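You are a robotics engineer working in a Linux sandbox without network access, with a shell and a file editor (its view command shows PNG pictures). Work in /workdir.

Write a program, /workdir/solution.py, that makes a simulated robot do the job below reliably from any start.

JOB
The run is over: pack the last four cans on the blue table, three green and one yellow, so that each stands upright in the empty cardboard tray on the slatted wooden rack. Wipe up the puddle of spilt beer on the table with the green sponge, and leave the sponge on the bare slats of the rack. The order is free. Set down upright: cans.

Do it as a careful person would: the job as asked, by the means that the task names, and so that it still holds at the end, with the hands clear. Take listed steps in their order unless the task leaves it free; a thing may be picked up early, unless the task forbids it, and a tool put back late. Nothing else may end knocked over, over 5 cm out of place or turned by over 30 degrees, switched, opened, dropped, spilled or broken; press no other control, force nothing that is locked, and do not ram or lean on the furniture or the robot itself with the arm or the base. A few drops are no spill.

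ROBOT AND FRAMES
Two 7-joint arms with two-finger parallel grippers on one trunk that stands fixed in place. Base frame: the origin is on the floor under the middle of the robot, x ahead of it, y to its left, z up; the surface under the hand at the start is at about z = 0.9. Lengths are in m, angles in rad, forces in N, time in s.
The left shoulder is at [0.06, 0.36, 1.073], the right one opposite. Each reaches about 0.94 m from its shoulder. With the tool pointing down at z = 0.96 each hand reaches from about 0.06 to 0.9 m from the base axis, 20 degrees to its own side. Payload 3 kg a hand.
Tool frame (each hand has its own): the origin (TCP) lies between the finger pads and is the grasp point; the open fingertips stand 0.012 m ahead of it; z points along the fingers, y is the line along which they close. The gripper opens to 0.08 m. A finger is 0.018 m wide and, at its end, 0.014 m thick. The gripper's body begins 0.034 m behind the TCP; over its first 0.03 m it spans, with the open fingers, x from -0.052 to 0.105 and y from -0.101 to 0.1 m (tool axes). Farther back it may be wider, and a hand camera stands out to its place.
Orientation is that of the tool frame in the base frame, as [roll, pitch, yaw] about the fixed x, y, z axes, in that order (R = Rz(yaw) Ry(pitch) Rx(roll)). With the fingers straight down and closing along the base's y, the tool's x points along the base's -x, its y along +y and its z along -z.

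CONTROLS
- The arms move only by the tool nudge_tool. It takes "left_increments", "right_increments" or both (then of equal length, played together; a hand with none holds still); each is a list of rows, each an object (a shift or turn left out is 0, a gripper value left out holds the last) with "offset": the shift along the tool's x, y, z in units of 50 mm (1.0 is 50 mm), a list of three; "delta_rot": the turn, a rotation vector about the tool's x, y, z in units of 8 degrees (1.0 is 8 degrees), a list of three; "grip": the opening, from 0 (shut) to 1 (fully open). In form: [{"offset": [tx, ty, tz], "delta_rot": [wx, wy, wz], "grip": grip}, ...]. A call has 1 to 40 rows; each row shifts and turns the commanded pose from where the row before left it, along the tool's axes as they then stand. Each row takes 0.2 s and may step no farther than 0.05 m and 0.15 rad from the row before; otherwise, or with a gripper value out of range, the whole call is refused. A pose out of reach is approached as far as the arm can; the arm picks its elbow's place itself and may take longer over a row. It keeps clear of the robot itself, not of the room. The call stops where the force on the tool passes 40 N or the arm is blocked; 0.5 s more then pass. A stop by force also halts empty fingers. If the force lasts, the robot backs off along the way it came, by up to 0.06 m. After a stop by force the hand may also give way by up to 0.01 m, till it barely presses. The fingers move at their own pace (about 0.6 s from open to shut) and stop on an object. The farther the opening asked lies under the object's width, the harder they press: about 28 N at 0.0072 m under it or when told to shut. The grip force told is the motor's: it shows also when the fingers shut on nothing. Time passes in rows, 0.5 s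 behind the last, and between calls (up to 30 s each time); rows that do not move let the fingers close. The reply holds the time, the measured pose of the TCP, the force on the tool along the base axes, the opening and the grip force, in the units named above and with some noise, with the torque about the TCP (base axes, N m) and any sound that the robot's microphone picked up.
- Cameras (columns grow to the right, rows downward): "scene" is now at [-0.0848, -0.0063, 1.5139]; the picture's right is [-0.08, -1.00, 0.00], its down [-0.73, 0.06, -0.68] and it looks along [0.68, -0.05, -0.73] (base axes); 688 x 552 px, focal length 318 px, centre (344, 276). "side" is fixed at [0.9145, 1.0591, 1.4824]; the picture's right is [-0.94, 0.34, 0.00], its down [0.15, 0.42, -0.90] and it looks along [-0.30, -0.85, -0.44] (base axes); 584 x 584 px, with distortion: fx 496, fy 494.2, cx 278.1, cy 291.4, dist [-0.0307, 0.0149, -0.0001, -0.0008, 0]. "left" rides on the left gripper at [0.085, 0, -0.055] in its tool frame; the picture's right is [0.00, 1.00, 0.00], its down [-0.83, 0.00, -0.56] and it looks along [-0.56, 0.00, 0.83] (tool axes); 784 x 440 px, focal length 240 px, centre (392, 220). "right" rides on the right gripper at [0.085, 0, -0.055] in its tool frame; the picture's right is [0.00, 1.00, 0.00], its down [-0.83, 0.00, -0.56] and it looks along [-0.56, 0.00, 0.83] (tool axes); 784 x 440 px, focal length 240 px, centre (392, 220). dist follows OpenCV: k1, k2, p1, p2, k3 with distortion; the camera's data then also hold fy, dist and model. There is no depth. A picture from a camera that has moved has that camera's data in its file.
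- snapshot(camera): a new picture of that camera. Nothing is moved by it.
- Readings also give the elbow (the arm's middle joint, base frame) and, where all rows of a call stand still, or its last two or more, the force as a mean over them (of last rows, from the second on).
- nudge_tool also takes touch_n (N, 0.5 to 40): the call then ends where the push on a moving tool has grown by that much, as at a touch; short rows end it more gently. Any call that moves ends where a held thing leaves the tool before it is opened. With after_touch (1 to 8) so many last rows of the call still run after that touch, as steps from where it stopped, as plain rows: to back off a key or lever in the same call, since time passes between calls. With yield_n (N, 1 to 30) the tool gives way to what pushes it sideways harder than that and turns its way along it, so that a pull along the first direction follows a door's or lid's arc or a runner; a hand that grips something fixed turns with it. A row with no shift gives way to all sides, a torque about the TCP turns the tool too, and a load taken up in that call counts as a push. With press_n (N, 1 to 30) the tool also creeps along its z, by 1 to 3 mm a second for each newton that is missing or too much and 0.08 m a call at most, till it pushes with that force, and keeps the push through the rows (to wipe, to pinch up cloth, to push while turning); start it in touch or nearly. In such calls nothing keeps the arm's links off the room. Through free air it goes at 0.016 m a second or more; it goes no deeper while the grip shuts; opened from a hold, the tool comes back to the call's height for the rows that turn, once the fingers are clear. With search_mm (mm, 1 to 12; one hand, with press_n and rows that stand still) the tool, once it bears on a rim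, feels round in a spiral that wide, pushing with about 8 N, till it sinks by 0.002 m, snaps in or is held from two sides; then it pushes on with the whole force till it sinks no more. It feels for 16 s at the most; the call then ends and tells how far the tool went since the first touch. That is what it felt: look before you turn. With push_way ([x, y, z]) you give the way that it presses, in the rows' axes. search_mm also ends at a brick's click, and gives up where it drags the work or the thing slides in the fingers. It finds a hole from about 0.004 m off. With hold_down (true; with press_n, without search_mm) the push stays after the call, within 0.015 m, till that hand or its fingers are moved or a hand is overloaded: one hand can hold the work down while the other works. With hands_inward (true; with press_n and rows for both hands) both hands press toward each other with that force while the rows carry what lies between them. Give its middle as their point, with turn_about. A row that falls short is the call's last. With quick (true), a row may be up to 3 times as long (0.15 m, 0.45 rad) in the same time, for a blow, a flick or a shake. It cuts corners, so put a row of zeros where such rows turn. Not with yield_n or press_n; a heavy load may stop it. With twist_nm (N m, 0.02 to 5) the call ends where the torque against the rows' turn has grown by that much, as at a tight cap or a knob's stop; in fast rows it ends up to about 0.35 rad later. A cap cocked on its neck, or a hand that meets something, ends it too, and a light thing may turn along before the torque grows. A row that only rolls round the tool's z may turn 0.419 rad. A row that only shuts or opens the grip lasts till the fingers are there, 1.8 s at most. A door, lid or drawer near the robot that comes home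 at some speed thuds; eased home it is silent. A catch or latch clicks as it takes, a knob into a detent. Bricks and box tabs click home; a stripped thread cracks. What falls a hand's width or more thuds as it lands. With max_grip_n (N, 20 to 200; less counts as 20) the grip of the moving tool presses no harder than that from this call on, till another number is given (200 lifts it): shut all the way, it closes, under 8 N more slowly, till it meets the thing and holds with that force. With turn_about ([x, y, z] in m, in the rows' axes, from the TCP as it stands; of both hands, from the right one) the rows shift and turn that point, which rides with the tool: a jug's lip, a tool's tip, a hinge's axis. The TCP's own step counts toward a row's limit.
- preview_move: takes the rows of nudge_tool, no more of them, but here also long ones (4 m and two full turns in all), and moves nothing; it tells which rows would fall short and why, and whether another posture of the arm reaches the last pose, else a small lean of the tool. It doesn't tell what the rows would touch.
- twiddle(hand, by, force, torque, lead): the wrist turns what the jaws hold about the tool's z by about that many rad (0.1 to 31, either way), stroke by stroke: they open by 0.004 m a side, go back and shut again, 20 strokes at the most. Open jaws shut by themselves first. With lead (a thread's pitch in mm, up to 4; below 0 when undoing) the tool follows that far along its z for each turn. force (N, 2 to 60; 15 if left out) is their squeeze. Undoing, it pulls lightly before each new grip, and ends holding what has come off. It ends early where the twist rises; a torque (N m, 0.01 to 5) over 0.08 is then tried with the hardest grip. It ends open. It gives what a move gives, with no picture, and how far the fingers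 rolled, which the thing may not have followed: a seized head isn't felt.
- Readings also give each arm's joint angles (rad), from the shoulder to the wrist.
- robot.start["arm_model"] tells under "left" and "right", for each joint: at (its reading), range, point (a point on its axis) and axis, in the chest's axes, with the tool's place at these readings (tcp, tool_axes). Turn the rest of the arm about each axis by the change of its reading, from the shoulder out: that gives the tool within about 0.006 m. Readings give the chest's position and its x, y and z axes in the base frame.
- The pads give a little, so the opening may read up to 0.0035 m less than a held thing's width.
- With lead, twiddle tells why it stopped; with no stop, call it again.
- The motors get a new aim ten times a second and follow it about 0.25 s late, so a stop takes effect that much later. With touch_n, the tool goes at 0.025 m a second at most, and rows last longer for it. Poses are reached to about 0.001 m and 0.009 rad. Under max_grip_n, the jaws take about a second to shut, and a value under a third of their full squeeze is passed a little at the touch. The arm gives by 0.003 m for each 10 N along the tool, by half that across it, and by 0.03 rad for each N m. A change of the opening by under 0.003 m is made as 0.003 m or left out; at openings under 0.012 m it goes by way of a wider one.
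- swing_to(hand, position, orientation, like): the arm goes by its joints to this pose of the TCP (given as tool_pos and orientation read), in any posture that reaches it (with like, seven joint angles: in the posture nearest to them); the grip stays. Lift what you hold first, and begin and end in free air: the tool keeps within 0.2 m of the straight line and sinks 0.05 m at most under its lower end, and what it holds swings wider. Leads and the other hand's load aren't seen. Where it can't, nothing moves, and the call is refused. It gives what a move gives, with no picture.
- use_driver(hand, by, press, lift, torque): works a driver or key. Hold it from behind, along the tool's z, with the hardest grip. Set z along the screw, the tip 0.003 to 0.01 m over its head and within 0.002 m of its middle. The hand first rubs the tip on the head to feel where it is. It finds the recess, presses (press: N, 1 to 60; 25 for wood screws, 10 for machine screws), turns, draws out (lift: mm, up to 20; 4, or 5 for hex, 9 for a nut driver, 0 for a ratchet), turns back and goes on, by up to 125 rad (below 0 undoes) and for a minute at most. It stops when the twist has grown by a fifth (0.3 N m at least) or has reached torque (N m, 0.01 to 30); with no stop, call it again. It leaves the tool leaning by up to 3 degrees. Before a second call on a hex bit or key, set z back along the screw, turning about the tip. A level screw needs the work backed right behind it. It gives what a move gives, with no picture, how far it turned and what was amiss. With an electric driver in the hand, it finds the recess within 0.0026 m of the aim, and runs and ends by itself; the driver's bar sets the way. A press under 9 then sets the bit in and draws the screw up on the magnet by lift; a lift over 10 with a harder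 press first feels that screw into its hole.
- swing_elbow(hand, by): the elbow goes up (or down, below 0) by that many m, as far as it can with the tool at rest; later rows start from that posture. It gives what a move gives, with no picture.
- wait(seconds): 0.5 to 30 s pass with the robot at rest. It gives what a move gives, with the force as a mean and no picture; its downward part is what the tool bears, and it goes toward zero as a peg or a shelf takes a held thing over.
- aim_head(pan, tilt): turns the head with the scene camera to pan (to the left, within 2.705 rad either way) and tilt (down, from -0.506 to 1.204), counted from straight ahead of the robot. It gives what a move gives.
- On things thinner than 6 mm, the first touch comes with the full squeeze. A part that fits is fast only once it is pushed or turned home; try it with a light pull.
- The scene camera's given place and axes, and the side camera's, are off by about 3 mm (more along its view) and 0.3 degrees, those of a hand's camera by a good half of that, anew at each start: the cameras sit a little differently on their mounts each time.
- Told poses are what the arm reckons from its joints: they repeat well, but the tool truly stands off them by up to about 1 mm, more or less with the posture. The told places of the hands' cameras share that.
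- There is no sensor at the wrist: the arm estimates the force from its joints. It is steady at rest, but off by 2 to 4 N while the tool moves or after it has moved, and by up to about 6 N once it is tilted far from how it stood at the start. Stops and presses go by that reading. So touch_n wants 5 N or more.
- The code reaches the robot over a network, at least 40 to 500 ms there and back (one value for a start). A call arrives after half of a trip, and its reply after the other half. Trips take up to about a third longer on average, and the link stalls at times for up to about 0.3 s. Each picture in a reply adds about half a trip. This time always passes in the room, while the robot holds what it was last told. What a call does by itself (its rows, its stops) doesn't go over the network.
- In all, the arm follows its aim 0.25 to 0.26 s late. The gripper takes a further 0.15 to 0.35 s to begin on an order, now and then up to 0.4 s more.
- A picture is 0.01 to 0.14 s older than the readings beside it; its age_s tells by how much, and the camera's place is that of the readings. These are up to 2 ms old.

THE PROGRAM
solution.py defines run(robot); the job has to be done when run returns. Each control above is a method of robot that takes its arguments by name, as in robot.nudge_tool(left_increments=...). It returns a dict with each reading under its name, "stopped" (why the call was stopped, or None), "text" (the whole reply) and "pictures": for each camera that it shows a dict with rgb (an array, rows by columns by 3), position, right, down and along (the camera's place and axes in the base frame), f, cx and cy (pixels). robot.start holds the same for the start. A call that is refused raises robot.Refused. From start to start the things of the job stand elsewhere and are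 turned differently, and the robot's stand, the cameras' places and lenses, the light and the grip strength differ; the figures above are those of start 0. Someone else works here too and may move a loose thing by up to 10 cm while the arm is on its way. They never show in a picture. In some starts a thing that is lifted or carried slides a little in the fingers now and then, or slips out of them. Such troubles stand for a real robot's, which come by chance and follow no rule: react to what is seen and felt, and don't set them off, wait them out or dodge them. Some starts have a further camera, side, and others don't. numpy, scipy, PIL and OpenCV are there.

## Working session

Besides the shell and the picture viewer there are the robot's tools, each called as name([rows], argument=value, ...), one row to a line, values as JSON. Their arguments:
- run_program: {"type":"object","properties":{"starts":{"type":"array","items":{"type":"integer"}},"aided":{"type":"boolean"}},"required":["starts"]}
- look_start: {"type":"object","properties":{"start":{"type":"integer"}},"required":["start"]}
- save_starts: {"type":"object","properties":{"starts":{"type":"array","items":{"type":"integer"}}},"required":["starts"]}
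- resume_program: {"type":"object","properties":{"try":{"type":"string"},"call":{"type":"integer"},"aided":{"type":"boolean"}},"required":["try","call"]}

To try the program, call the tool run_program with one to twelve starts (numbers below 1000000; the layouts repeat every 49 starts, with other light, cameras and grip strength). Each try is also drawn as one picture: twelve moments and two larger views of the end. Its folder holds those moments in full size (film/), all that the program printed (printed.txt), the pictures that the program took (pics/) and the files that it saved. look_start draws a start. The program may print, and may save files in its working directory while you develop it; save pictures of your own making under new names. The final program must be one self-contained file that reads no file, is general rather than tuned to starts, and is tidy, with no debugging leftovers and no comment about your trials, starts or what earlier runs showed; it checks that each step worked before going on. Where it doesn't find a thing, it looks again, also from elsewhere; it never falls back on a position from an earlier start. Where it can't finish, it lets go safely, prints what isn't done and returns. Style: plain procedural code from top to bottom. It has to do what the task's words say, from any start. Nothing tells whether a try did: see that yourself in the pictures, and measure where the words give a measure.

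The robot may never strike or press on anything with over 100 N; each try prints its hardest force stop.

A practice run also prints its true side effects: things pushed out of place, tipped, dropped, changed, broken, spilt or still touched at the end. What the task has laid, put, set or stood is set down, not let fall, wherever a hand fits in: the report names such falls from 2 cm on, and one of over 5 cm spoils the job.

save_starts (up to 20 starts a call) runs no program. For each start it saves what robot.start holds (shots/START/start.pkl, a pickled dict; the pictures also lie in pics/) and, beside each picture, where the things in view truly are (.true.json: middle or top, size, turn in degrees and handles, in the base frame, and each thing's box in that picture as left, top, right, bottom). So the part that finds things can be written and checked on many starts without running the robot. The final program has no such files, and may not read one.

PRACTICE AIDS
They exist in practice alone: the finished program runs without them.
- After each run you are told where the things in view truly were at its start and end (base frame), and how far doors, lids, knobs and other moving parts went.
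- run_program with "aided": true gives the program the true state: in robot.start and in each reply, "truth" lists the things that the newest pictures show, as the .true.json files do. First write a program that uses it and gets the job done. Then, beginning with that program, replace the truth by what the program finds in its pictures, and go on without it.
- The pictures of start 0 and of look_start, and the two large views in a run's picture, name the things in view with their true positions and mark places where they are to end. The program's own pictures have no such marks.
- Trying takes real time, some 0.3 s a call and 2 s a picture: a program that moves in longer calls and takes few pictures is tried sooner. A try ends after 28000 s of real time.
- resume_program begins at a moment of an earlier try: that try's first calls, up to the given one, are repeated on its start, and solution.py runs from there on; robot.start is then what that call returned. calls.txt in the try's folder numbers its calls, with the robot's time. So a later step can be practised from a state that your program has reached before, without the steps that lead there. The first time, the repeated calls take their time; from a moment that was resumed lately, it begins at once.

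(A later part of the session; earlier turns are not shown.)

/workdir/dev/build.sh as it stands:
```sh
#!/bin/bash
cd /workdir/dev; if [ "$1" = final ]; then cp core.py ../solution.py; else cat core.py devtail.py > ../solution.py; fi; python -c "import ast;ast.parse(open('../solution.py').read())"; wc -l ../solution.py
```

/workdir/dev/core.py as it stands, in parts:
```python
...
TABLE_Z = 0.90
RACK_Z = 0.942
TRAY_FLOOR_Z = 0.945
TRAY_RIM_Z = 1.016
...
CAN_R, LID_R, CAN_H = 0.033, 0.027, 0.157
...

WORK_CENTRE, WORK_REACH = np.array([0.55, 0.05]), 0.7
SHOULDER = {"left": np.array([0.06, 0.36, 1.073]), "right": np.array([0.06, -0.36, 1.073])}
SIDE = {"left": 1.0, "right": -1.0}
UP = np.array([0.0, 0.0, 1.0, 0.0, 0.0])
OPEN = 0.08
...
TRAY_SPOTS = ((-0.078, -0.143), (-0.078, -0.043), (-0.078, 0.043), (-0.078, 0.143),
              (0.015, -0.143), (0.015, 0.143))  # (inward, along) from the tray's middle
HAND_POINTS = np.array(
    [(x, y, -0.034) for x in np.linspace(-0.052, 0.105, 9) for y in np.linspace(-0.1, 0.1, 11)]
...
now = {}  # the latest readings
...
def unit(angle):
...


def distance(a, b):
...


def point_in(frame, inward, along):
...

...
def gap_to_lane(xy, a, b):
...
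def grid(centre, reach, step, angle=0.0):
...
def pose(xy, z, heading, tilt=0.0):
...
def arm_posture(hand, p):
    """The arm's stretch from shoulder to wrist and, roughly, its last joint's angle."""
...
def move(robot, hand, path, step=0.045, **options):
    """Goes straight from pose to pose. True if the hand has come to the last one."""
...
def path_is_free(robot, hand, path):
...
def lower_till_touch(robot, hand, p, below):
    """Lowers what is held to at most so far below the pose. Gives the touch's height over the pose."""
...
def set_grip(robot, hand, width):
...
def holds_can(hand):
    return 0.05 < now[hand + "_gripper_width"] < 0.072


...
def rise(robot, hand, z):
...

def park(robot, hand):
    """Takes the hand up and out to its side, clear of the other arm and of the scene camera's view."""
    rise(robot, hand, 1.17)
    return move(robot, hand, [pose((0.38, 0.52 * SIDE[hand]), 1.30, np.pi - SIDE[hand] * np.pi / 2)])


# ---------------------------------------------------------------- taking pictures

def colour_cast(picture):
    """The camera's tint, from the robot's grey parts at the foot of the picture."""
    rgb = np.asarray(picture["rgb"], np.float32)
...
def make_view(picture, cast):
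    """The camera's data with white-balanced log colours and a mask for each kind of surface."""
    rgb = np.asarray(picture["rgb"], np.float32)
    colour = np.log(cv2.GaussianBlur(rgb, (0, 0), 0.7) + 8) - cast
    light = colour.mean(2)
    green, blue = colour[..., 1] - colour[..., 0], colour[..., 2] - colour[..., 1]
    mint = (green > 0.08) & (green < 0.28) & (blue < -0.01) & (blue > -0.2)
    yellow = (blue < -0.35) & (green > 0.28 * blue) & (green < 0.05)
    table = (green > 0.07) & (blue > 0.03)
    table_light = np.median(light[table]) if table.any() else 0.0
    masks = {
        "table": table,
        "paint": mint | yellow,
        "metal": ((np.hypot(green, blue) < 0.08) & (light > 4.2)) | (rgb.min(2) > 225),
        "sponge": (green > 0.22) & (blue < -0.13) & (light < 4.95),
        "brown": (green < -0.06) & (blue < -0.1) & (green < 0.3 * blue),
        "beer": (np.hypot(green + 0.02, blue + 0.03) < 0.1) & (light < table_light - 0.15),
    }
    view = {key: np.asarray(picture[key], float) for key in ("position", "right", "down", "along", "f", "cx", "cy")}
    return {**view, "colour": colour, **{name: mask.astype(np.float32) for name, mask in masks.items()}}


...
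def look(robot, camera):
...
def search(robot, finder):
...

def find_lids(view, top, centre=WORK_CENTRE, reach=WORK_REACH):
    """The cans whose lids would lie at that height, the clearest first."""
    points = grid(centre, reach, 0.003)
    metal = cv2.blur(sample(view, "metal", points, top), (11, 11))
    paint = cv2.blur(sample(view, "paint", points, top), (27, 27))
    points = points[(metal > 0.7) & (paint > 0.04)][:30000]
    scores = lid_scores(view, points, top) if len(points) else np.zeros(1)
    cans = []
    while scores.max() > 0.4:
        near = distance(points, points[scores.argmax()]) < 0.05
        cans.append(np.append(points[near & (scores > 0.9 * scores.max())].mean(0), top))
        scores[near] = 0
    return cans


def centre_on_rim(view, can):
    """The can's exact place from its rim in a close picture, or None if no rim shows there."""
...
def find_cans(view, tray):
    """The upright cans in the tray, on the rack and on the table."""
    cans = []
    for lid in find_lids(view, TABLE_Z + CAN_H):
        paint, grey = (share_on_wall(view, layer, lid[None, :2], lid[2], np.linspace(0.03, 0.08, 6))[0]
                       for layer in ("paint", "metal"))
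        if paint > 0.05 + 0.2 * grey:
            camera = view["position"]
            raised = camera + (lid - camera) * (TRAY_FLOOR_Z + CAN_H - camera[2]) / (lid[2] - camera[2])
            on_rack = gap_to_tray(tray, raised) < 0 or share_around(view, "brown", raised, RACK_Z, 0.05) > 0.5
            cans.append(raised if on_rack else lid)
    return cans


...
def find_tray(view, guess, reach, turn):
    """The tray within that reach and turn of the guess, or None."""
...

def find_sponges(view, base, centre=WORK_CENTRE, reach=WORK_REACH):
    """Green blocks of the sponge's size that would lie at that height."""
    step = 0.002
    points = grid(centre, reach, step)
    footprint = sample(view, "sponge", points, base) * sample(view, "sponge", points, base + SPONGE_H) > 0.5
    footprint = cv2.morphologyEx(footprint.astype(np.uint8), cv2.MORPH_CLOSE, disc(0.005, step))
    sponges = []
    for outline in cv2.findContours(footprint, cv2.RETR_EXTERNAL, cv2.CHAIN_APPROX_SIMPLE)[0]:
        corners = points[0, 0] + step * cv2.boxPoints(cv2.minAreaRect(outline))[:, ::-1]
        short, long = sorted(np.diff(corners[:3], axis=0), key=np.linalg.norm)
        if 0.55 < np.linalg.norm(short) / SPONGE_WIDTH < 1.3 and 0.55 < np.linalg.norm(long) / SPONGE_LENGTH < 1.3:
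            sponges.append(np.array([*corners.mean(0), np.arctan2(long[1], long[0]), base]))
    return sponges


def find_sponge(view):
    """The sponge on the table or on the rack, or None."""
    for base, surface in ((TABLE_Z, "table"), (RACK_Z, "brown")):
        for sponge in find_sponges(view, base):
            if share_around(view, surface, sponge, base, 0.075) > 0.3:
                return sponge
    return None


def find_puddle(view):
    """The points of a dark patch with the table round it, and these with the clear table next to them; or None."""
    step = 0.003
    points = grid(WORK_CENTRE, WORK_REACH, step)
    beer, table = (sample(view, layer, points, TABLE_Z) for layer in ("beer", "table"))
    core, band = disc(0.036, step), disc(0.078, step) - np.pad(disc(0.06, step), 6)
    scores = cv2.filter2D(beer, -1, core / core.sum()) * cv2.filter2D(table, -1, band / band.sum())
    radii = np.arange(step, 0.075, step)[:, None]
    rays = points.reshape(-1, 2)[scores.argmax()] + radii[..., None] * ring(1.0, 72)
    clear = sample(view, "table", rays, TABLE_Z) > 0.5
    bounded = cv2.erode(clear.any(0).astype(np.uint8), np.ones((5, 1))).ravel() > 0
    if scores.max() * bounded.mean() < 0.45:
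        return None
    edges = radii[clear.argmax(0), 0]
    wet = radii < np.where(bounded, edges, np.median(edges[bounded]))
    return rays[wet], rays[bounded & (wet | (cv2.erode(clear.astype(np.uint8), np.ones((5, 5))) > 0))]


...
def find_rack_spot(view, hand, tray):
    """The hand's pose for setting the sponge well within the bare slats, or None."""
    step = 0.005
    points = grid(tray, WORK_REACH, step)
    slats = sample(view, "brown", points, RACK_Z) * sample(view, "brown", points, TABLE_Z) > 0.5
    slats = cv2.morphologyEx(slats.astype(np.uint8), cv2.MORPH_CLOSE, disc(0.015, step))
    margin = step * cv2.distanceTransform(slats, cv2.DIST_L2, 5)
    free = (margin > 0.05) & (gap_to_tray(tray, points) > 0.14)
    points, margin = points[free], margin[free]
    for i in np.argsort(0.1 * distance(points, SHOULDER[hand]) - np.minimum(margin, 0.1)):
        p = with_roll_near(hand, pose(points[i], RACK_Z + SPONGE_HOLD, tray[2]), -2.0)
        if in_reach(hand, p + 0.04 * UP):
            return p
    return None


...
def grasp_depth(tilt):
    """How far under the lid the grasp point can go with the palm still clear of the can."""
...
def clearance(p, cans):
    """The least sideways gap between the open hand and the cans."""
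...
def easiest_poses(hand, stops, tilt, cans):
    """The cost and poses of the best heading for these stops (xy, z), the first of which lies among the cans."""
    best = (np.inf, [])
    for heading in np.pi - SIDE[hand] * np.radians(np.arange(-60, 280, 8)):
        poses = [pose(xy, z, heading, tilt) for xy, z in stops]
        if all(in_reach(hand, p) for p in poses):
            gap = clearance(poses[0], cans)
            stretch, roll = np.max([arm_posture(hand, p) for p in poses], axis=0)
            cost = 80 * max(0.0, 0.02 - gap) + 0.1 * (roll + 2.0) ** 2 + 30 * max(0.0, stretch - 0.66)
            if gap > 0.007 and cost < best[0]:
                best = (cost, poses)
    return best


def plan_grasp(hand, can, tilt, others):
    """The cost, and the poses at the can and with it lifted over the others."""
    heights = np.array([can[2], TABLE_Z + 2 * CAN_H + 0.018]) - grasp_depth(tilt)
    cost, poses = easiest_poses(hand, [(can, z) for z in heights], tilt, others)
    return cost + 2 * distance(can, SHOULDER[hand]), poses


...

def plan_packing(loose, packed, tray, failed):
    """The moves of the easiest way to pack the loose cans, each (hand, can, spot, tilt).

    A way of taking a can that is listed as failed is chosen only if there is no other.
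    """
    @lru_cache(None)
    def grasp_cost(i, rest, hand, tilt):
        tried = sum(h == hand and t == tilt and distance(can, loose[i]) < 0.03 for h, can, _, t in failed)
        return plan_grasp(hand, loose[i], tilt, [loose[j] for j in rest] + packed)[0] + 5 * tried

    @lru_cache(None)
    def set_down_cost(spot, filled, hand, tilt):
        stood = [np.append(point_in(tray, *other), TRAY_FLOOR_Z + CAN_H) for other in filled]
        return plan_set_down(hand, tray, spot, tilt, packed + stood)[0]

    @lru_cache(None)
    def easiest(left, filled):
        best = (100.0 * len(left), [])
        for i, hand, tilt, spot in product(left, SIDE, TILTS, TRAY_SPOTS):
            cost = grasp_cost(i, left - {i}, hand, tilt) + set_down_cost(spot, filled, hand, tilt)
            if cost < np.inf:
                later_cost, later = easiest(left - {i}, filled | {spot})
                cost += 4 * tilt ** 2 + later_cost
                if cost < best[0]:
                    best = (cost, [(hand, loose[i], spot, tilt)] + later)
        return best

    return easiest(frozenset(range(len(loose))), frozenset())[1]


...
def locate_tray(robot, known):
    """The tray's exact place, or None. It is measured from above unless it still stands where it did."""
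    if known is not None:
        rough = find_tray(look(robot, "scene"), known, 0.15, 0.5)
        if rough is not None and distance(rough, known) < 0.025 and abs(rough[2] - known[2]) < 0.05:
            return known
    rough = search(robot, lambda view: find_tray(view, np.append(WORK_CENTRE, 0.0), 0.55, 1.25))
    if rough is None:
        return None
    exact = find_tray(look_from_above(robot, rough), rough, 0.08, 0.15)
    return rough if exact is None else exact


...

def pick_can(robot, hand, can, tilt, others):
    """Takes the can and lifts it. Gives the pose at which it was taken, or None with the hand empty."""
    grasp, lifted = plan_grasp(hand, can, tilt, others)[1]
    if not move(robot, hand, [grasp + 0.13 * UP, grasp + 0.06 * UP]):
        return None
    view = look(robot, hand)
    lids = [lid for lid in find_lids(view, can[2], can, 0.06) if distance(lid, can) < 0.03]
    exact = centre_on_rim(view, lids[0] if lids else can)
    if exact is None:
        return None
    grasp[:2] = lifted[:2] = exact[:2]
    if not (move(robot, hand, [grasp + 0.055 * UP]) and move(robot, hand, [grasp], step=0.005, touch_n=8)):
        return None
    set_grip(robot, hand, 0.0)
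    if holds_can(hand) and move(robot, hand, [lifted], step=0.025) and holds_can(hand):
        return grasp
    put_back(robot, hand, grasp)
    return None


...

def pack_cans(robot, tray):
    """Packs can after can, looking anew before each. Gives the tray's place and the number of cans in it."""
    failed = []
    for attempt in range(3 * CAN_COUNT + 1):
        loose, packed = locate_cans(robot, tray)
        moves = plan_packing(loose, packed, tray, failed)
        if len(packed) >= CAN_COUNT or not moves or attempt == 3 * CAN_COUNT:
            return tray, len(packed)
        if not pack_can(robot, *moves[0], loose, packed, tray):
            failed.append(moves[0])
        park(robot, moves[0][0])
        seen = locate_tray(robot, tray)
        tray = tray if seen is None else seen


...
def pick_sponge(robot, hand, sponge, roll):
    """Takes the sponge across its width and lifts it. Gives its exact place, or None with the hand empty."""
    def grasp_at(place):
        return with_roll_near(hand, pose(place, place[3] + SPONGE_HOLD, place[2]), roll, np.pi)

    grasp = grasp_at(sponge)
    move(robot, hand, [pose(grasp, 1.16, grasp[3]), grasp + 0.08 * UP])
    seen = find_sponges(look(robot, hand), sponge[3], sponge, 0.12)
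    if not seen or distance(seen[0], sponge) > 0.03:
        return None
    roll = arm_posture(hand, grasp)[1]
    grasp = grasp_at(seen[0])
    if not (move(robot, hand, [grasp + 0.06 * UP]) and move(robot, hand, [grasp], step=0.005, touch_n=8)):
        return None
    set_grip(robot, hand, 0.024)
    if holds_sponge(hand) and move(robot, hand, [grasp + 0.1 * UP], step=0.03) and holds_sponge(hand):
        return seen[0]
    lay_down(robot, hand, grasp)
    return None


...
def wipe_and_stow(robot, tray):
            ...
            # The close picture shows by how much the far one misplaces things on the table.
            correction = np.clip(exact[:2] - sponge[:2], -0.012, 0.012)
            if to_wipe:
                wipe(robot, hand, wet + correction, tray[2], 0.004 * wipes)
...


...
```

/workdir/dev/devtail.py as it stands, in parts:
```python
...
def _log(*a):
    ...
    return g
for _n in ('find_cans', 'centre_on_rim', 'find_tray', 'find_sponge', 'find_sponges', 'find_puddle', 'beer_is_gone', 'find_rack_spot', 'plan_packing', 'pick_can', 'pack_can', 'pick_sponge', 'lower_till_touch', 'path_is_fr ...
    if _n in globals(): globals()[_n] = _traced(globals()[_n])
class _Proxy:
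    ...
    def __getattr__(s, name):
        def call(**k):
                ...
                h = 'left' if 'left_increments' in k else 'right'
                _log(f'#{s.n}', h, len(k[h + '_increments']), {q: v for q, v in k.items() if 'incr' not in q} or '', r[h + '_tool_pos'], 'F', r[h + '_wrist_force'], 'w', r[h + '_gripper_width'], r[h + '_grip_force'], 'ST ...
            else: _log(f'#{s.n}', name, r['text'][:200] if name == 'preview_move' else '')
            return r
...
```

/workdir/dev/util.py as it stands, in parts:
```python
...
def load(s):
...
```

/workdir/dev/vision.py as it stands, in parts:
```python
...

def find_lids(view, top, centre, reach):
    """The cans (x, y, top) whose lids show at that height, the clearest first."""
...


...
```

```bash
cd /workdir/runs/009_start85/pics; ls *.png | tail -14 | tr '\n' ' '; python ../../../dev/tile.py /workdir/dev/a.png 2 700 205_scene.png 206_left.png 209_scene.png 219_left.png; tail -3 ../truth.jsonl | python -c "
import sys,json
for l in sys.stdin:
    print([(t['name'],t.get('centre'),t.get('tilt')) for t in json.loads(l)['truth'] if 'centre' in t and t['name']!='can tab'])"
```

```text
164_left.png 183_scene.png 184_scene.png 185_scene.png 187_left.png 205_scene.png 206_left.png 207_right.png 209_scene.png 212_scene.png 215_left.png 218_left.png 222_right.png 224_scene.png [('dark ale can', [0.737, 0.365, 1.023], 0), ('dark ale can', [0.666, 0.435, 1.023], 0), ('dark ale can', [0.604, 0.498, 1.023], 0), ('pilsner can', [0.431, 0.408, 0.933], 90), ('sponge', [0.324, 0.831, 0.958], None)]
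[('dark ale can', [0.737, 0.365, 1.023], 0), ('dark ale can', [0.666, 0.435, 1.023], 0), ('dark ale can', [0.604, 0.498, 1.023], 0), ('pilsner can', [0.431, 0.408, 0.933], 90), ('sponge', [0.324, 0.831, 0.958], None)]
[('dark ale can', [0.737, 0.365, 1.023], 0), ('dark ale can', [0.666, 0.435, 1.023], 0), ('dark ale can', [0.604, 0.498, 1.023], 0), ('pilsner can', [0.431, 0.408, 0.933], 90), ('sponge', [0.324, 0.831, 0.958], None)][ WARN:0@0.055] global loadsave.cpp:275 findDecoder imread_('219_left.png'): can't open/read file: check file path/integrity
Traceback (most recent call last):
  File "/workdir/runs/009_start85/pics/../../../dev/tile.py", line 7, in <module>
    k=min(W/im.shape[1],H/im.shape[0]); im=cv2.resize(im,None,fx=k,fy=k,interpolation=cv2.INTER_AREA if k<1 else cv2.INTER_CUBIC)
            ^^^^^^^^
AttributeError: 'NoneType' object has no attribute 'shape'
```

View /workdir/dev/a.png

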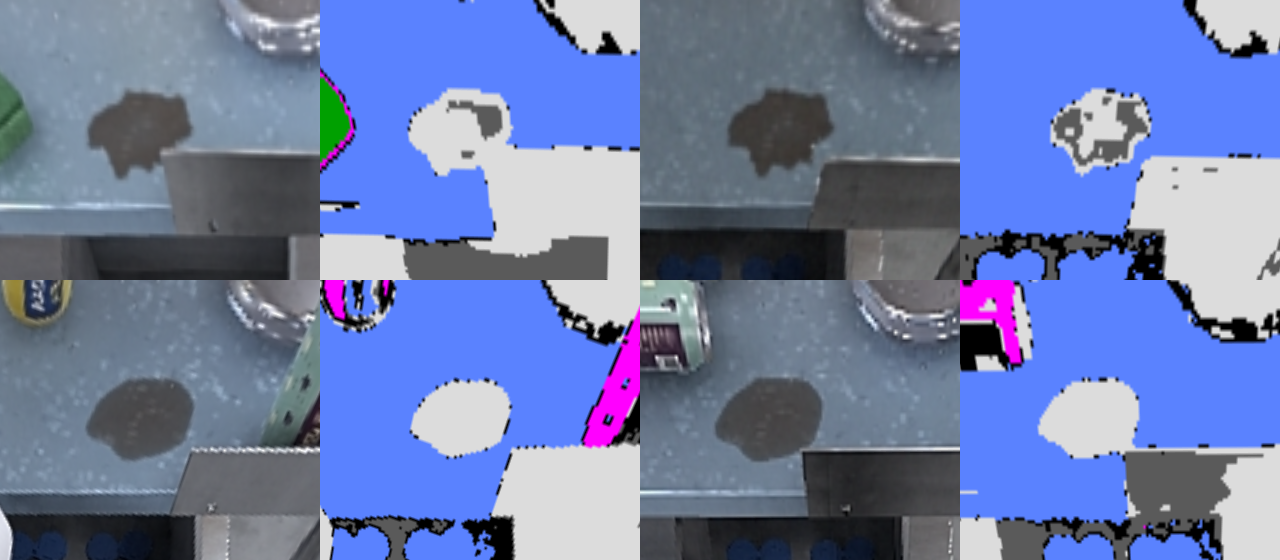

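```bash
cd /workdir/runs/009_start85/pics; python ../../../dev/tile.py /workdir/dev/a.png 2 700 205_scene.png 206_left.png 209_scene.png 218_left.png
```

```text
(no output)
```

View /workdir/dev/a.png

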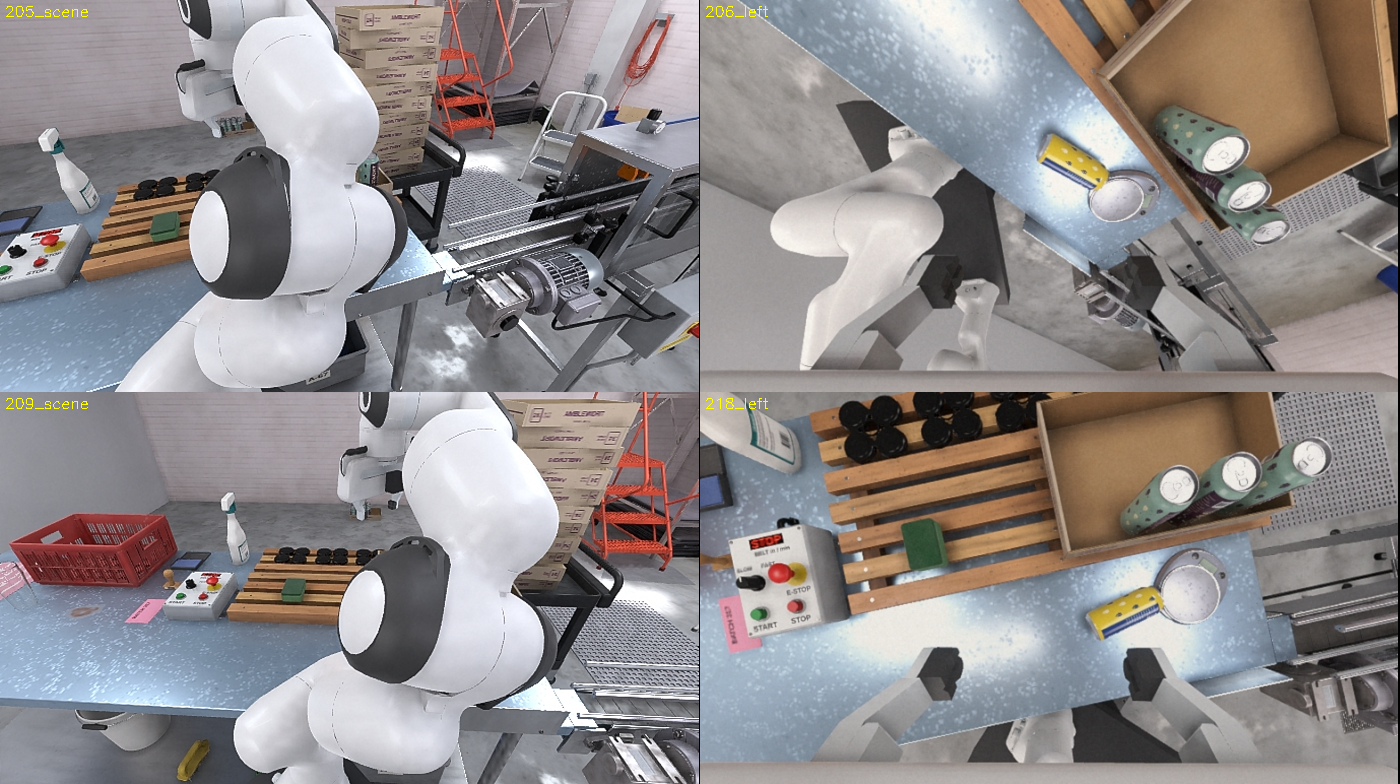

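```bash
cd /workdir/dev; cp core.py core_v1.py; python - <<'E'
s=open('core.py').read()
def rep(a,b,n=1):
    global s
    assert s.count(a)>=1,(a,s.count(a))
    if n==1: assert s.count(a)==1,(a,s.count(a))
    s=s.replace(a,b)
def between(a,b,new):
    global s
    i=s.index(a); j=s.index(b,i); s=s[:i]+new+s[j:]
rep("WORK_CENTRE, WORK_REACH = np.array([0.55, 0.05]), 0.7\n","SIGHT = 0.8  # how far round the middle of a picture things are looked for\n")
rep('''    return 0.05 < now[hand + "_gripper_width"] < 0.072''','''    return now[hand + "_grip_force"] > 8 and 0.05 < now[hand + "_gripper_width"] < 0.072''')
between("def park(robot, hand):","# ---------------------------------------------------------------- taking pictures",'''def park(robot, hand):
    """Takes the hand up and out to its side, clear of the other arm and of the scene camera's view."""
    rise(robot, hand, 1.17)
    pan = robot.start["head pan, tilt"][0]
    place = SHOULDER[hand][:2] + 0.36 * unit(pan + 0.5 * SIDE[hand])
    move(robot, hand, [pose(place, 1.30, pan + np.pi - SIDE[hand] * np.pi / 2)])
    now.update(robot.swing_elbow(hand=hand, by=0.2))


''')
rep('''    return {**view, "colour": colour,''','''    view["middle"] = (view["position"] + view["along"] * (TABLE_Z - view["position"][2]) / view["along"][2])[:2]
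    return {**view, "colour": colour,''')
rep("def find_lids(view, top, centre=WORK_CENTRE, reach=WORK_REACH):","def find_lids(view, top, centre, reach):")
rep("points = points[(metal > 0.7) & (paint > 0.04)][:30000]","points = points[(metal > 0.7) & (paint > 0.04) & (points[..., 0] > 0.1)][:30000]")
rep("for lid in find_lids(view, TABLE_Z + CAN_H):",'for lid in find_lids(view, TABLE_Z + CAN_H, view["middle"], SIGHT):')
rep("def find_sponges(view, base, centre=WORK_CENTRE, reach=WORK_REACH):","def find_sponges(view, base, centre, reach):")
rep("for sponge in find_sponges(view, base):",'for sponge in find_sponges(view, base, view["middle"], SIGHT):')
rep("points = grid(WORK_CENTRE, WORK_REACH, step)",'points = grid(view["middle"], SIGHT, step)')
rep("points = grid(tray, WORK_REACH, step)","points = grid(tray, SIGHT, step)")
rep("find_tray(view, np.append(WORK_CENTRE, 0.0), 0.55, 1.25)",'find_tray(view, np.append(view["middle"], pan), 0.55, 1.0)')
rep('''    rough = search(robot, lambda view: find_tray(''','''    pan = robot.start["head pan, tilt"][0]
    rough = search(robot, lambda view: find_tray(''')
rep('''"""The cost and poses of the best heading for these stops (xy, z), the first of which lies among the cans."""''','''"""The cost and poses of the best heading for these stops (xy, z) among the cans."""''')
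rep("gap = clearance(poses[0], cans)","gap = min(clearance(p, cans) for p in (poses[0], poses[-1]))")
between("def plan_grasp(hand","def plan_packing(",'''def carry_height(start, end, cans, least):
    """How high a can's foot has to be carried on this lane."""
    return max([least] + [can[2] for can in cans if gap_to_lane(can, start[:2], end[:2]) < 2 * CAN_R + 0.012]) + 0.02


def plan_grasp(hand, can, tilt, others):
    """The cost of taking the can, and the pose for it."""
    z = can[2] - grasp_depth(tilt)
    cost, poses = easiest_poses(hand, [(can, z), (can, z + 0.13)], tilt, others)
    return cost + 2 * distance(can, SHOULDER[hand]), poses[:1]


def plan_set_down(hand, tray, spot, tilt, packed):
    """The cost, and the poses low before the tray, high before it, over the spot and at the spot."""
    gate, slot = (point_in(tray, inward, spot[1]) for inward in (GATE, spot[0]))
    if any(distance(can, slot) < 2 * CAN_R + 0.01 for can in packed):
        return np.inf, []
    hold = CAN_H - grasp_depth(tilt)
    over = carry_height(gate, slot, packed, TRAY_RIM_Z)
    stops = [(gate, RACK_Z + 0.02 + hold), (gate, over + hold), (slot, over + hold), (slot, TRAY_FLOOR_Z + hold)]
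    cost, poses = easiest_poses(hand, stops, tilt, packed)
    return cost + 12 * (over - TRAY_RIM_Z) + 8 * (spot[0] - TRAY_SPOTS[0][0]), poses


''')
rep("HAND_POINTS = np.array(","GATE = -0.19  # where, inward from the tray's middle, a can is raised over the wall\nHAND_POINTS = np.array(")
rep('''    @lru_cache(None)
    def easiest(left, filled):''','''    @lru_cache(None)
    def carry_cost(i, rest, spot):
        return 15 * (carry_height(loose[i], point_in(tray, GATE, spot[1]), [loose[j] for j in rest], RACK_Z) - RACK_Z)

    @lru_cache(None)
    def easiest(left, filled):''')
rep("cost += 4 * tilt ** 2 + later_cost","cost += carry_cost(i, left - {i}, spot) + 4 * tilt ** 2 + later_cost")
between("def pick_can(robot","def pack_cans(",'''def aim_at_can(robot, hand, can, tilt, others):
    """Brings the hand over the can and looks. Gives the exact pose for taking it, or None if it isn't there."""
    grasp, = plan_grasp(hand, can, tilt, others)[1]
    if not move(robot, hand, [grasp + 0.13 * UP, grasp + 0.06 * UP]):
        return None
    view = look(robot, hand)
    lids = [lid for lid in find_lids(view, can[2], can, 0.06) if distance(lid, can) < 0.03]
    exact = centre_on_rim(view, lids[0] if lids else can)
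    return None if exact is None else pose(exact, *grasp[2:])


def pack_can(robot, hand, can, spot, tilt, loose, packed, tray):
    """One try at moving a can to its spot in the tray. True if it was set down there."""
    others = [other for other in loose if other is not can] + packed
    grasp = aim_at_can(robot, hand, can, tilt, others)
    if grasp is None:
        return False
    low, gate, over, slot = plan_set_down(hand, tray, spot, tilt, packed)[1]
    foot = carry_height(grasp, gate, others, max(RACK_Z, can[2] - CAN_H))
    low[2] = foot + CAN_H - grasp_depth(tilt)
    way = [pose(grasp, low[2], *grasp[3:]), low, pose(gate, max(low[2], gate[2]), *gate[3:])]
    if not (path_is_free(robot, hand, [grasp, *way, over, slot]) and move(robot, hand, [grasp + 0.055 * UP])
            and move(robot, hand, [grasp], step=0.005, touch_n=8)):
        return False
    set_grip(robot, hand, 0.0)
    if (holds_can(hand) and move(robot, hand, way, step=0.03) and move(robot, hand, [over], step=0.03)
            and holds_can(hand) and lower_till_touch(robot, hand, slot, 0.008) < 0.035 and holds_can(hand)):
        set_grip(robot, hand, OPEN)
        move(robot, hand, [over, gate + 0.04 * UP], step=0.03)
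        return True
    if holds_can(hand):
        rise(robot, hand, way[-1][2])
        move(robot, hand, [pose(grasp, way[-1][2], *grasp[3:])], step=0.03)
        lower_till_touch(robot, hand, grasp, 0.008)
    set_grip(robot, hand, OPEN)
    return False


''')
between("    grasp = grasp_at(sponge)\n","    if not (move(robot, hand, [grasp + 0.06 * UP])",'''    for _ in range(3):
        grasp = grasp_at(sponge)
        roll = arm_posture(hand, grasp)[1]
        rise(robot, hand, 1.16)
        move(robot, hand, [pose(grasp, 1.16, grasp[3]), grasp + 0.08 * UP])
        seen = find_sponges(look(robot, hand), sponge[3], sponge, 0.2)
        if not seen:
            return None
        expected, sponge = sponge, seen[0]
        if distance(sponge, expected) < 0.025:
            break
    grasp = grasp_at(sponge)
''')
rep("        return seen[0]\n    lay_down","        return sponge\n    lay_down")
rep("            correction = np.clip(exact[:2] - sponge[:2], -0.012, 0.012)\n","            correction = (exact - sponge)[:2] * (distance(exact, sponge) < 0.015)\n")
open('core.py','w').write(s)
t=open('devtail.py').read()
t=t.replace("'pick_can',","'aim_at_can',").replace("else: _log(f'#{s.n}', name, r['text'][:200] if name == 'preview_move' else '')","else: _log(f'#{s.n}', name, r['text'][:200] if name == 'preview_move' else (r['left_elbow'], r['right_elbow'], r['stopped']) if name == 'swing_elbow' else '')")
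t=t.replace("r[h + '_grip_force'], 'STOP","r[h + '_grip_force'], 'E', r[h + '_elbow'], 'STOP")
open('devtail.py','w').write(t)
E
cat tplan.py; ./build.sh
```

```text
from util import *
from motion import *
import time,sys
seen=set()
for s in range(49):
    st,tr=load(s)
    tray=np.array([*tr['tray'],tr['tray_ang']])
    key=tuple(np.round(tray,2))
    if key in seen and len(sys.argv)<2: continue
    table=[np.array([*c,1.057]) for c in tr['cans']]
    out=[]; t0=time.time()
    moves=plan_packing(table,[],tray); packed=[]; t1=time.time()
    for hand,can,spot,tilt in moves:
        table=[c for c in table if c is not can]
        c1,G=plan_grasp(hand,can,tilt,table+packed); c2,P=plan_set_down(hand,tray,spot,tilt,packed); g=G[0]
        packed.append(np.array([*P[-1][:2],1.102]))
        out.append(f"{hand[0]} y{g[1]:+.2f} t{np.degrees(g[4]):.0f} h{np.degrees(g[3]):.0f}>{np.degrees(P[-1][3]):.0f} u{spot[1]:+.2f}{'F' if spot[0]>-0.05 else ''} r{max(arm_posture(hand,p)[0] for p in P):.3f}")
    if key not in seen or len(moves)<4: print(s,np.round(tray[:2],2),' | '.join(out),f'{t1-t0:.1f}s', 'FAIL' if len(moves)<4 else '')
    seen.add(key)
740 ../solution.py
```

```bash
cd /workdir/dev; cat > tplan.py <<'E'
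from util import *
from core import *
import time,sys
seen=set(); high=0
for s in range(49):
    st,tr=load(s)
    tray=np.array([*tr['tray'],tr['tray_ang']])
    key=tuple(np.round(tray,2))
    table=[np.array([*c,1.057]) for c in tr['cans']]
    out=[]; t0=time.time()
    moves=plan_packing(table,[],tray,[]); packed=[]; t1=time.time(); odd=False
    for hand,can,spot,tilt in moves:
        table=[c for c in table if c is not can]
        c1,G=plan_grasp(hand,can,tilt,table+packed); c2,P=plan_set_down(hand,tray,spot,tilt,packed); g=G[0]
        f=carry_height(g,P[1],table+packed,RACK_Z); odd|=f>0.97 or spot[0]>-0.05
        packed.append(np.array([*P[-1][:2],1.102]))
        out.append(f"{hand[0]} y{g[1]:+.2f} t{np.degrees(g[4]):.0f} h{np.degrees(g[3]):.0f}>{np.degrees(P[-1][3]):.0f} u{spot[1]:+.2f}{'F' if spot[0]>-0.05 else ''} r{max(arm_posture(hand,p)[0] for p in P):.2f}{' HIGH' if f>0.97 else ''}")
    if (key not in seen and len(seen)%3==0) or len(moves)<4 or odd or s==36: print(s,np.round(tray[:2],2),' | '.join(out),f'{t1-t0:.1f}s', 'FAIL' if len(moves)<4 else '')
    seen.add(key)
E
python tplan.py
```

```text
0 [ 0.81 -0.12] r y-0.35 t0 h296>304 u-0.14 r0.67 HIGH | l y+0.24 t25 h40>16 u+0.14 r0.66 | r y-0.16 t13 h336>400 u+0.04 r0.66 | r y-0.28 t0 h312>312 u-0.04 r0.68 4.7s 
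1 [ 0.81 -0.02] l y+0.19 t13 h40>24 u+0.14 r0.66 | r y-0.09 t25 h304>400 u+0.04 r0.66 | r y-0.18 t13 h304>400 u-0.04 r0.67 HIGH | r y-0.25 t13 h320>392 u-0.14 r0.64 5.0s 
2 [ 0.81 -0.17] r y-0.21 t0 h320>296 u-0.14 r0.66 | r y-0.33 t13 h304>336 u+0.04 r0.66 HIGH | r y-0.40 t0 h288>312 u-0.04 r0.67 | l y+0.16 t25 h24>-40 u+0.14 r0.66 4.8s 
3 [ 0.76 -0.12] l y+0.09 t13 h24>24 u+0.14 r0.66 | r y-0.12 t0 h336>304 u-0.14 r0.62 | r y-0.35 t0 h296>320 u+0.04 r0.67 HIGH | r y-0.28 t0 h312>312 u-0.04 r0.64 6.1s 
4 [ 0.81 -0.12] r y-0.35 t0 h296>304 u-0.14 r0.67 HIGH | l y+0.21 t25 h40>16 u+0.14 r0.66 | r y-0.13 t13 h336>400 u+0.04 r0.66 | r y-0.28 t0 h312>312 u-0.04 r0.68 5.0s 
5 [ 0.81 -0.02] r y-0.18 t0 h288>312 u-0.14 r0.68 HIGH | r y-0.25 t25 h304>328 u-0.04 r0.66 | l y-0.11 t13 h8>-40 u+0.04 r0.68 | l y+0.35 t13 h56>-32 u+0.14 r0.65 5.0s 
6 [ 0.81 -0.07] r y-0.14 t13 h312>312 u-0.14 r0.65 | r y-0.23 t25 h304>344 u+0.04 r0.66 HIGH | r y-0.30 t0 h304>312 u-0.04 r0.70 | l y+0.24 t13 h40>-32 u+0.14 r0.66 5.0s 
7 [ 0.81 -0.02] r y-0.18 t0 h288>312 u-0.14 r0.68 HIGH | r y-0.25 t25 h304>328 u-0.04 r0.66 | l y+0.18 t13 h40>-40 u+0.04 r0.68 | l y-0.11 t13 h8>-32 u+0.14 r0.65 5.1s 
8 [ 0.81 -0.07] r y-0.23 t0 h288>312 u-0.14 r0.67 HIGH | r y-0.16 t25 h336>344 u+0.04 r0.66 | r y-0.30 t0 h304>312 u-0.04 r0.70 | l y+0.23 t13 h48>-32 u+0.14 r0.66 5.0s 
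9 [ 0.86 -0.12] r y-0.18 t38 h328>360 u-0.14F r0.66 | r y-0.28 t13 h304>360 u-0.14 r0.66 HIGH | r y-0.35 t25 h304>368 u+0.04 r0.66 | l y+0.20 t25 h40>-40 u+0.14 r0.68 2.8s 
10 [ 0.76 -0.12] r y-0.28 t0 h288>304 u-0.14 r0.62 HIGH | l y+0.09 t13 h32>24 u+0.14 r0.66 | r y-0.21 t0 h320>320 u+0.04 r0.67 | r y-0.35 t0 h296>312 u-0.04 r0.64 6.2s 
11 [ 0.81 -0.07] r y-0.23 t13 h296>344 u-0.04 r0.66 HIGH | l y-0.10 t25 h0>-48 u+0.04 r0.66 | r y-0.30 t0 h304>312 u-0.14 r0.67 | l y+0.14 t13 h40>-32 u+0.14 r0.66 5.1s 
12 [ 0.81 -0.12] r y-0.35 t0 h296>304 u-0.14 r0.67 HIGH | l y+0.08 t25 h24>16 u+0.14 r0.66 | r y-0.17 t13 h328>400 u+0.04 r0.66 | r y-0.28 t0 h312>312 u-0.04 r0.68 5.0s 
13 [ 0.81 -0.07] r y-0.13 t25 h320>344 u+0.04 r0.66 | r y-0.23 t13 h304>312 u-0.14 r0.65 HIGH | r y-0.30 t0 h304>312 u-0.04 r0.70 | l y+0.23 t13 h40>-32 u+0.14 r0.66 4.9s 
14 [ 0.81 -0.12] r y-0.35 t0 h296>304 u-0.14 r0.67 HIGH | l y+0.07 t25 h24>16 u+0.14 r0.66 | r y-0.12 t13 h336>400 u+0.04 r0.66 | r y-0.28 t0 h312>312 u-0.04 r0.68 4.8s 
15 [ 0.86 -0.07] r y-0.12 t38 h344>368 u-0.14F r0.67 | r y-0.23 t13 h304>360 u-0.14 r0.67 HIGH | l y+0.18 t25 h40>-8 u+0.14 r0.66 | r y-0.30 t25 h312>400 u+0.04 r0.68 2.8s 
16 [ 0.86 -0.07] r y-0.10 t38 h344>368 u-0.14F r0.67 | r y-0.23 t13 h304>360 u-0.14 r0.67 HIGH | l y+0.30 t25 h48>-8 u+0.14 r0.66 | r y-0.30 t25 h312>400 u+0.04 r0.68 2.6s 
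18 [ 0.81 -0.07] r y-0.11 t25 h344>344 u+0.04 r0.66 | r y-0.23 t13 h304>312 u-0.14 r0.65 HIGH | r y-0.30 t0 h304>312 u-0.04 r0.70 | l y+0.29 t13 h48>-32 u+0.14 r0.66 5.0s 
19 [ 0.81 -0.07] r y-0.14 t13 h304>312 u-0.14 r0.65 | r y-0.23 t25 h304>344 u+0.04 r0.66 HIGH | r y-0.30 t0 h304>312 u-0.04 r0.70 | l y+0.17 t13 h32>-32 u+0.14 r0.66 5.2s 
20 [ 0.81 -0.12] r y-0.28 t0 h288>304 u-0.14 r0.67 HIGH | l y+0.09 t25 h24>16 u+0.14 r0.66 | r y-0.35 t13 h304>400 u+0.04 r0.66 | r y-0.21 t0 h320>312 u-0.04 r0.68 5.2s 
21 [ 0.81 -0.07] r y-0.23 t13 h296>344 u-0.04 r0.66 HIGH | l y+0.25 t25 h40>-48 u+0.04 r0.66 | l y-0.09 t13 h8>-32 u+0.14 r0.66 | r y-0.30 t0 h304>312 u-0.14 r0.67 5.0s 
22 [ 0.81 -0.02] l y+0.13 t13 h32>24 u+0.14 r0.66 | r y-0.04 t25 h352>400 u+0.04 r0.66 | r y-0.18 t13 h304>400 u-0.04 r0.67 HIGH | r y-0.25 t13 h320>392 u-0.14 r0.64 4.5s 
23 [ 0.81 -0.02] l y+0.19 t13 h32>24 u+0.14 r0.66 | r y-0.04 t25 h352>400 u+0.04 r0.66 | r y-0.18 t13 h304>400 u-0.04 r0.67 HIGH | r y-0.25 t13 h320>392 u-0.14 r0.64 4.7s 
24 [ 0.86 -0.02] l y+0.26 t25 h40>16 u+0.14 r0.66 | r y-0.09 t38 h304>400 u+0.04 r0.66 | r y-0.18 t25 h304>400 u-0.04 r0.67 HIGH | r y-0.25 t13 h320>392 u-0.14 r0.68 3.6s 
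25 [ 0.81 -0.07] r y-0.23 t0 h288>312 u-0.14 r0.67 HIGH | r y-0.16 t25 h336>344 u+0.04 r0.66 | r y-0.30 t0 h304>312 u-0.04 r0.70 | l y+0.08 t13 h32>-32 u+0.14 r0.66 4.7s 
26 [ 0.81 -0.12] r y-0.35 t0 h296>304 u-0.14 r0.67 HIGH | l y+0.16 t25 h24>16 u+0.14 r0.66 | r y-0.17 t13 h328>400 u+0.04 r0.66 | r y-0.28 t0 h312>312 u-0.04 r0.68 4.6s 
27 [ 0.86 -0.02] l y+0.31 t25 h48>16 u+0.14 r0.66 | r y-0.11 t38 h280>400 u+0.04 r0.66 HIGH | r y-0.18 t25 h304>400 u-0.04 r0.67 HIGH | r y-0.25 t13 h320>392 u-0.14 r0.68 3.7s 
28 [ 0.81 -0.12] r y-0.28 t0 h288>304 u-0.14 r0.67 HIGH | l y+0.26 t25 h48>16 u+0.14 r0.66 | r y-0.35 t13 h304>400 u+0.04 r0.66 | r y-0.21 t0 h320>312 u-0.04 r0.68 4.7s 
29 [ 0.81 -0.07] r y-0.23 t0 h288>312 u-0.14 r0.67 HIGH | r y-0.16 t25 h336>344 u+0.04 r0.66 | r y-0.30 t0 h304>312 u-0.04 r0.70 | l y+0.13 t13 h32>-32 u+0.14 r0.66 4.7s 
30 [ 0.81 -0.02] l y+0.18 t13 h32>24 u+0.14 r0.66 | r y-0.09 t25 h312>400 u+0.04 r0.66 | r y-0.18 t13 h304>400 u-0.04 r0.67 HIGH | r y-0.25 t13 h320>392 u-0.14 r0.64 4.8s 
31 [ 0.76 -0.12] r y-0.16 t0 h328>304 u-0.14 r0.62 | l y+0.02 t13 h24>24 u+0.14 r0.66 | r y-0.35 t0 h296>320 u+0.04 r0.67 HIGH | r y-0.28 t0 h312>312 u-0.04 r0.64 5.8s 
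32 [0.91 0.03] l y-0.01 t38 h-16>-16 u+0.04 r0.66 | r y-0.13 t38 h296>400 u-0.04 r0.69 HIGH | l y+0.29 t25 h48>-32 u+0.14 r0.68 | r y-0.20 t38 h328>392 u-0.14 r0.66 1.8s 
33 [ 0.81 -0.17] r y-0.33 t0 h288>296 u-0.14 r0.66 HIGH | r y-0.40 t13 h296>336 u+0.04 r0.66 | l y+0.09 t25 h16>-40 u+0.14 r0.66 | r y-0.26 t0 h312>312 u-0.04 r0.67 4.7s 
34 [ 0.81 -0.02] r y-0.18 t0 h288>312 u-0.14 r0.68 HIGH | r y-0.25 t25 h304>328 u-0.04 r0.66 | l y+0.22 t13 h32>-40 u+0.04 r0.68 | l y-0.11 t13 h8>-32 u+0.14 r0.65 4.9s 
35 [ 0.81 -0.02] l y+0.27 t13 h48>24 u+0.14 r0.66 | r y-0.07 t25 h336>400 u+0.04 r0.66 | r y-0.18 t13 h304>400 u-0.04 r0.67 HIGH | r y-0.25 t13 h320>392 u-0.14 r0.64 4.8s 
36 [0.69 0.52] l y+0.11 t0 h-8>56 u-0.14 r0.67 HIGH | l y+0.20 t0 h40>72 u+0.04 r0.56 | l y+0.48 t0 h88>96 u-0.04 r0.61 | l y+0.07 t0 h32>88 u+0.14 r0.52 5.3s 
37 [ 0.81 -0.07] r y-0.12 t25 h336>344 u+0.04 r0.66 | r y-0.23 t13 h304>312 u-0.14 r0.65 HIGH | r y-0.30 t0 h304>312 u-0.04 r0.70 | l y+0.11 t13 h32>-32 u+0.14 r0.66 4.8s 
38 [ 0.81 -0.02] r y-0.18 t0 h288>312 u-0.14 r0.68 HIGH | r y-0.25 t25 h304>328 u-0.04 r0.66 | l y+0.20 t13 h48>-40 u+0.04 r0.68 | l y-0.11 t13 h8>-32 u+0.14 r0.65 4.9s 
39 [ 0.86 -0.07] r y-0.14 t38 h304>368 u-0.14F r0.67 | r y-0.23 t13 h304>360 u-0.14 r0.67 HIGH | l y+0.13 t25 h32>-8 u+0.14 r0.66 | r y-0.30 t25 h312>400 u+0.04 r0.68 2.6s 
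40 [ 0.81 -0.07] r y-0.23 t0 h288>312 u-0.14 r0.67 HIGH | r y-0.16 t25 h336>344 u+0.04 r0.66 | r y-0.30 t0 h304>312 u-0.04 r0.70 | l y+0.12 t13 h40>-32 u+0.14 r0.66 4.9s 
41 [ 0.76 -0.12] r y-0.28 t0 h288>304 u-0.14 r0.62 HIGH | l y+0.17 t13 h32>24 u+0.14 r0.66 | r y-0.21 t0 h320>320 u+0.04 r0.67 | r y-0.35 t0 h296>312 u-0.04 r0.64 6.1s 
42 [ 0.86 -0.12] r y-0.17 t38 h336>360 u-0.14F r0.66 | r y-0.28 t13 h304>360 u-0.14 r0.66 HIGH | r y-0.35 t25 h304>368 u+0.04 r0.66 | l y+0.20 t25 h40>-40 u+0.14 r0.68 2.7s 
43 [ 0.81 -0.12] r y-0.35 t0 h296>304 u-0.14 r0.67 HIGH | l y+0.15 t25 h32>16 u+0.14 r0.66 | r y-0.18 t13 h328>400 u+0.04 r0.66 | r y-0.28 t0 h312>312 u-0.04 r0.68 4.7s 
44 [ 0.81 -0.12] r y-0.35 t0 h296>304 u-0.14 r0.67 HIGH | l y+0.15 t25 h24>16 u+0.14 r0.66 | r y-0.12 t13 h336>400 u+0.04 r0.66 | r y-0.28 t0 h312>312 u-0.04 r0.68 4.7s 
45 [ 0.81 -0.12] r y-0.35 t0 h296>304 u-0.14 r0.67 HIGH | l y+0.09 t25 h24>16 u+0.14 r0.66 | r y-0.17 t13 h328>400 u+0.04 r0.66 | r y-0.28 t0 h312>312 u-0.04 r0.68 4.7s 
46 [ 0.86 -0.12] r y-0.21 t25 h288>368 u+0.04 r0.66 HIGH | r y-0.28 t38 h296>360 u-0.14F r0.66 HIGH | r y-0.35 t13 h304>360 u-0.14 r0.66 | l y+0.18 t25 h40>-40 u+0.14 r0.68 2.5s 
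47 [ 0.81 -0.02] l y+0.18 t13 h40>24 u+0.14 r0.66 | r y-0.09 t25 h304>400 u+0.04 r0.66 | r y-0.18 t13 h304>400 u-0.04 r0.67 HIGH | r y-0.25 t13 h320>392 u-0.14 r0.64 4.9s 
48 [ 0.81 -0.07] r y-0.23 t0 h288>312 u-0.14 r0.67 HIGH | r y-0.16 t25 h336>344 u+0.04 r0.66 | r y-0.30 t0 h304>312 u-0.04 r0.70 | l y+0.23 t13 h48>-32 u+0.14 r0.66 4.7s 
```

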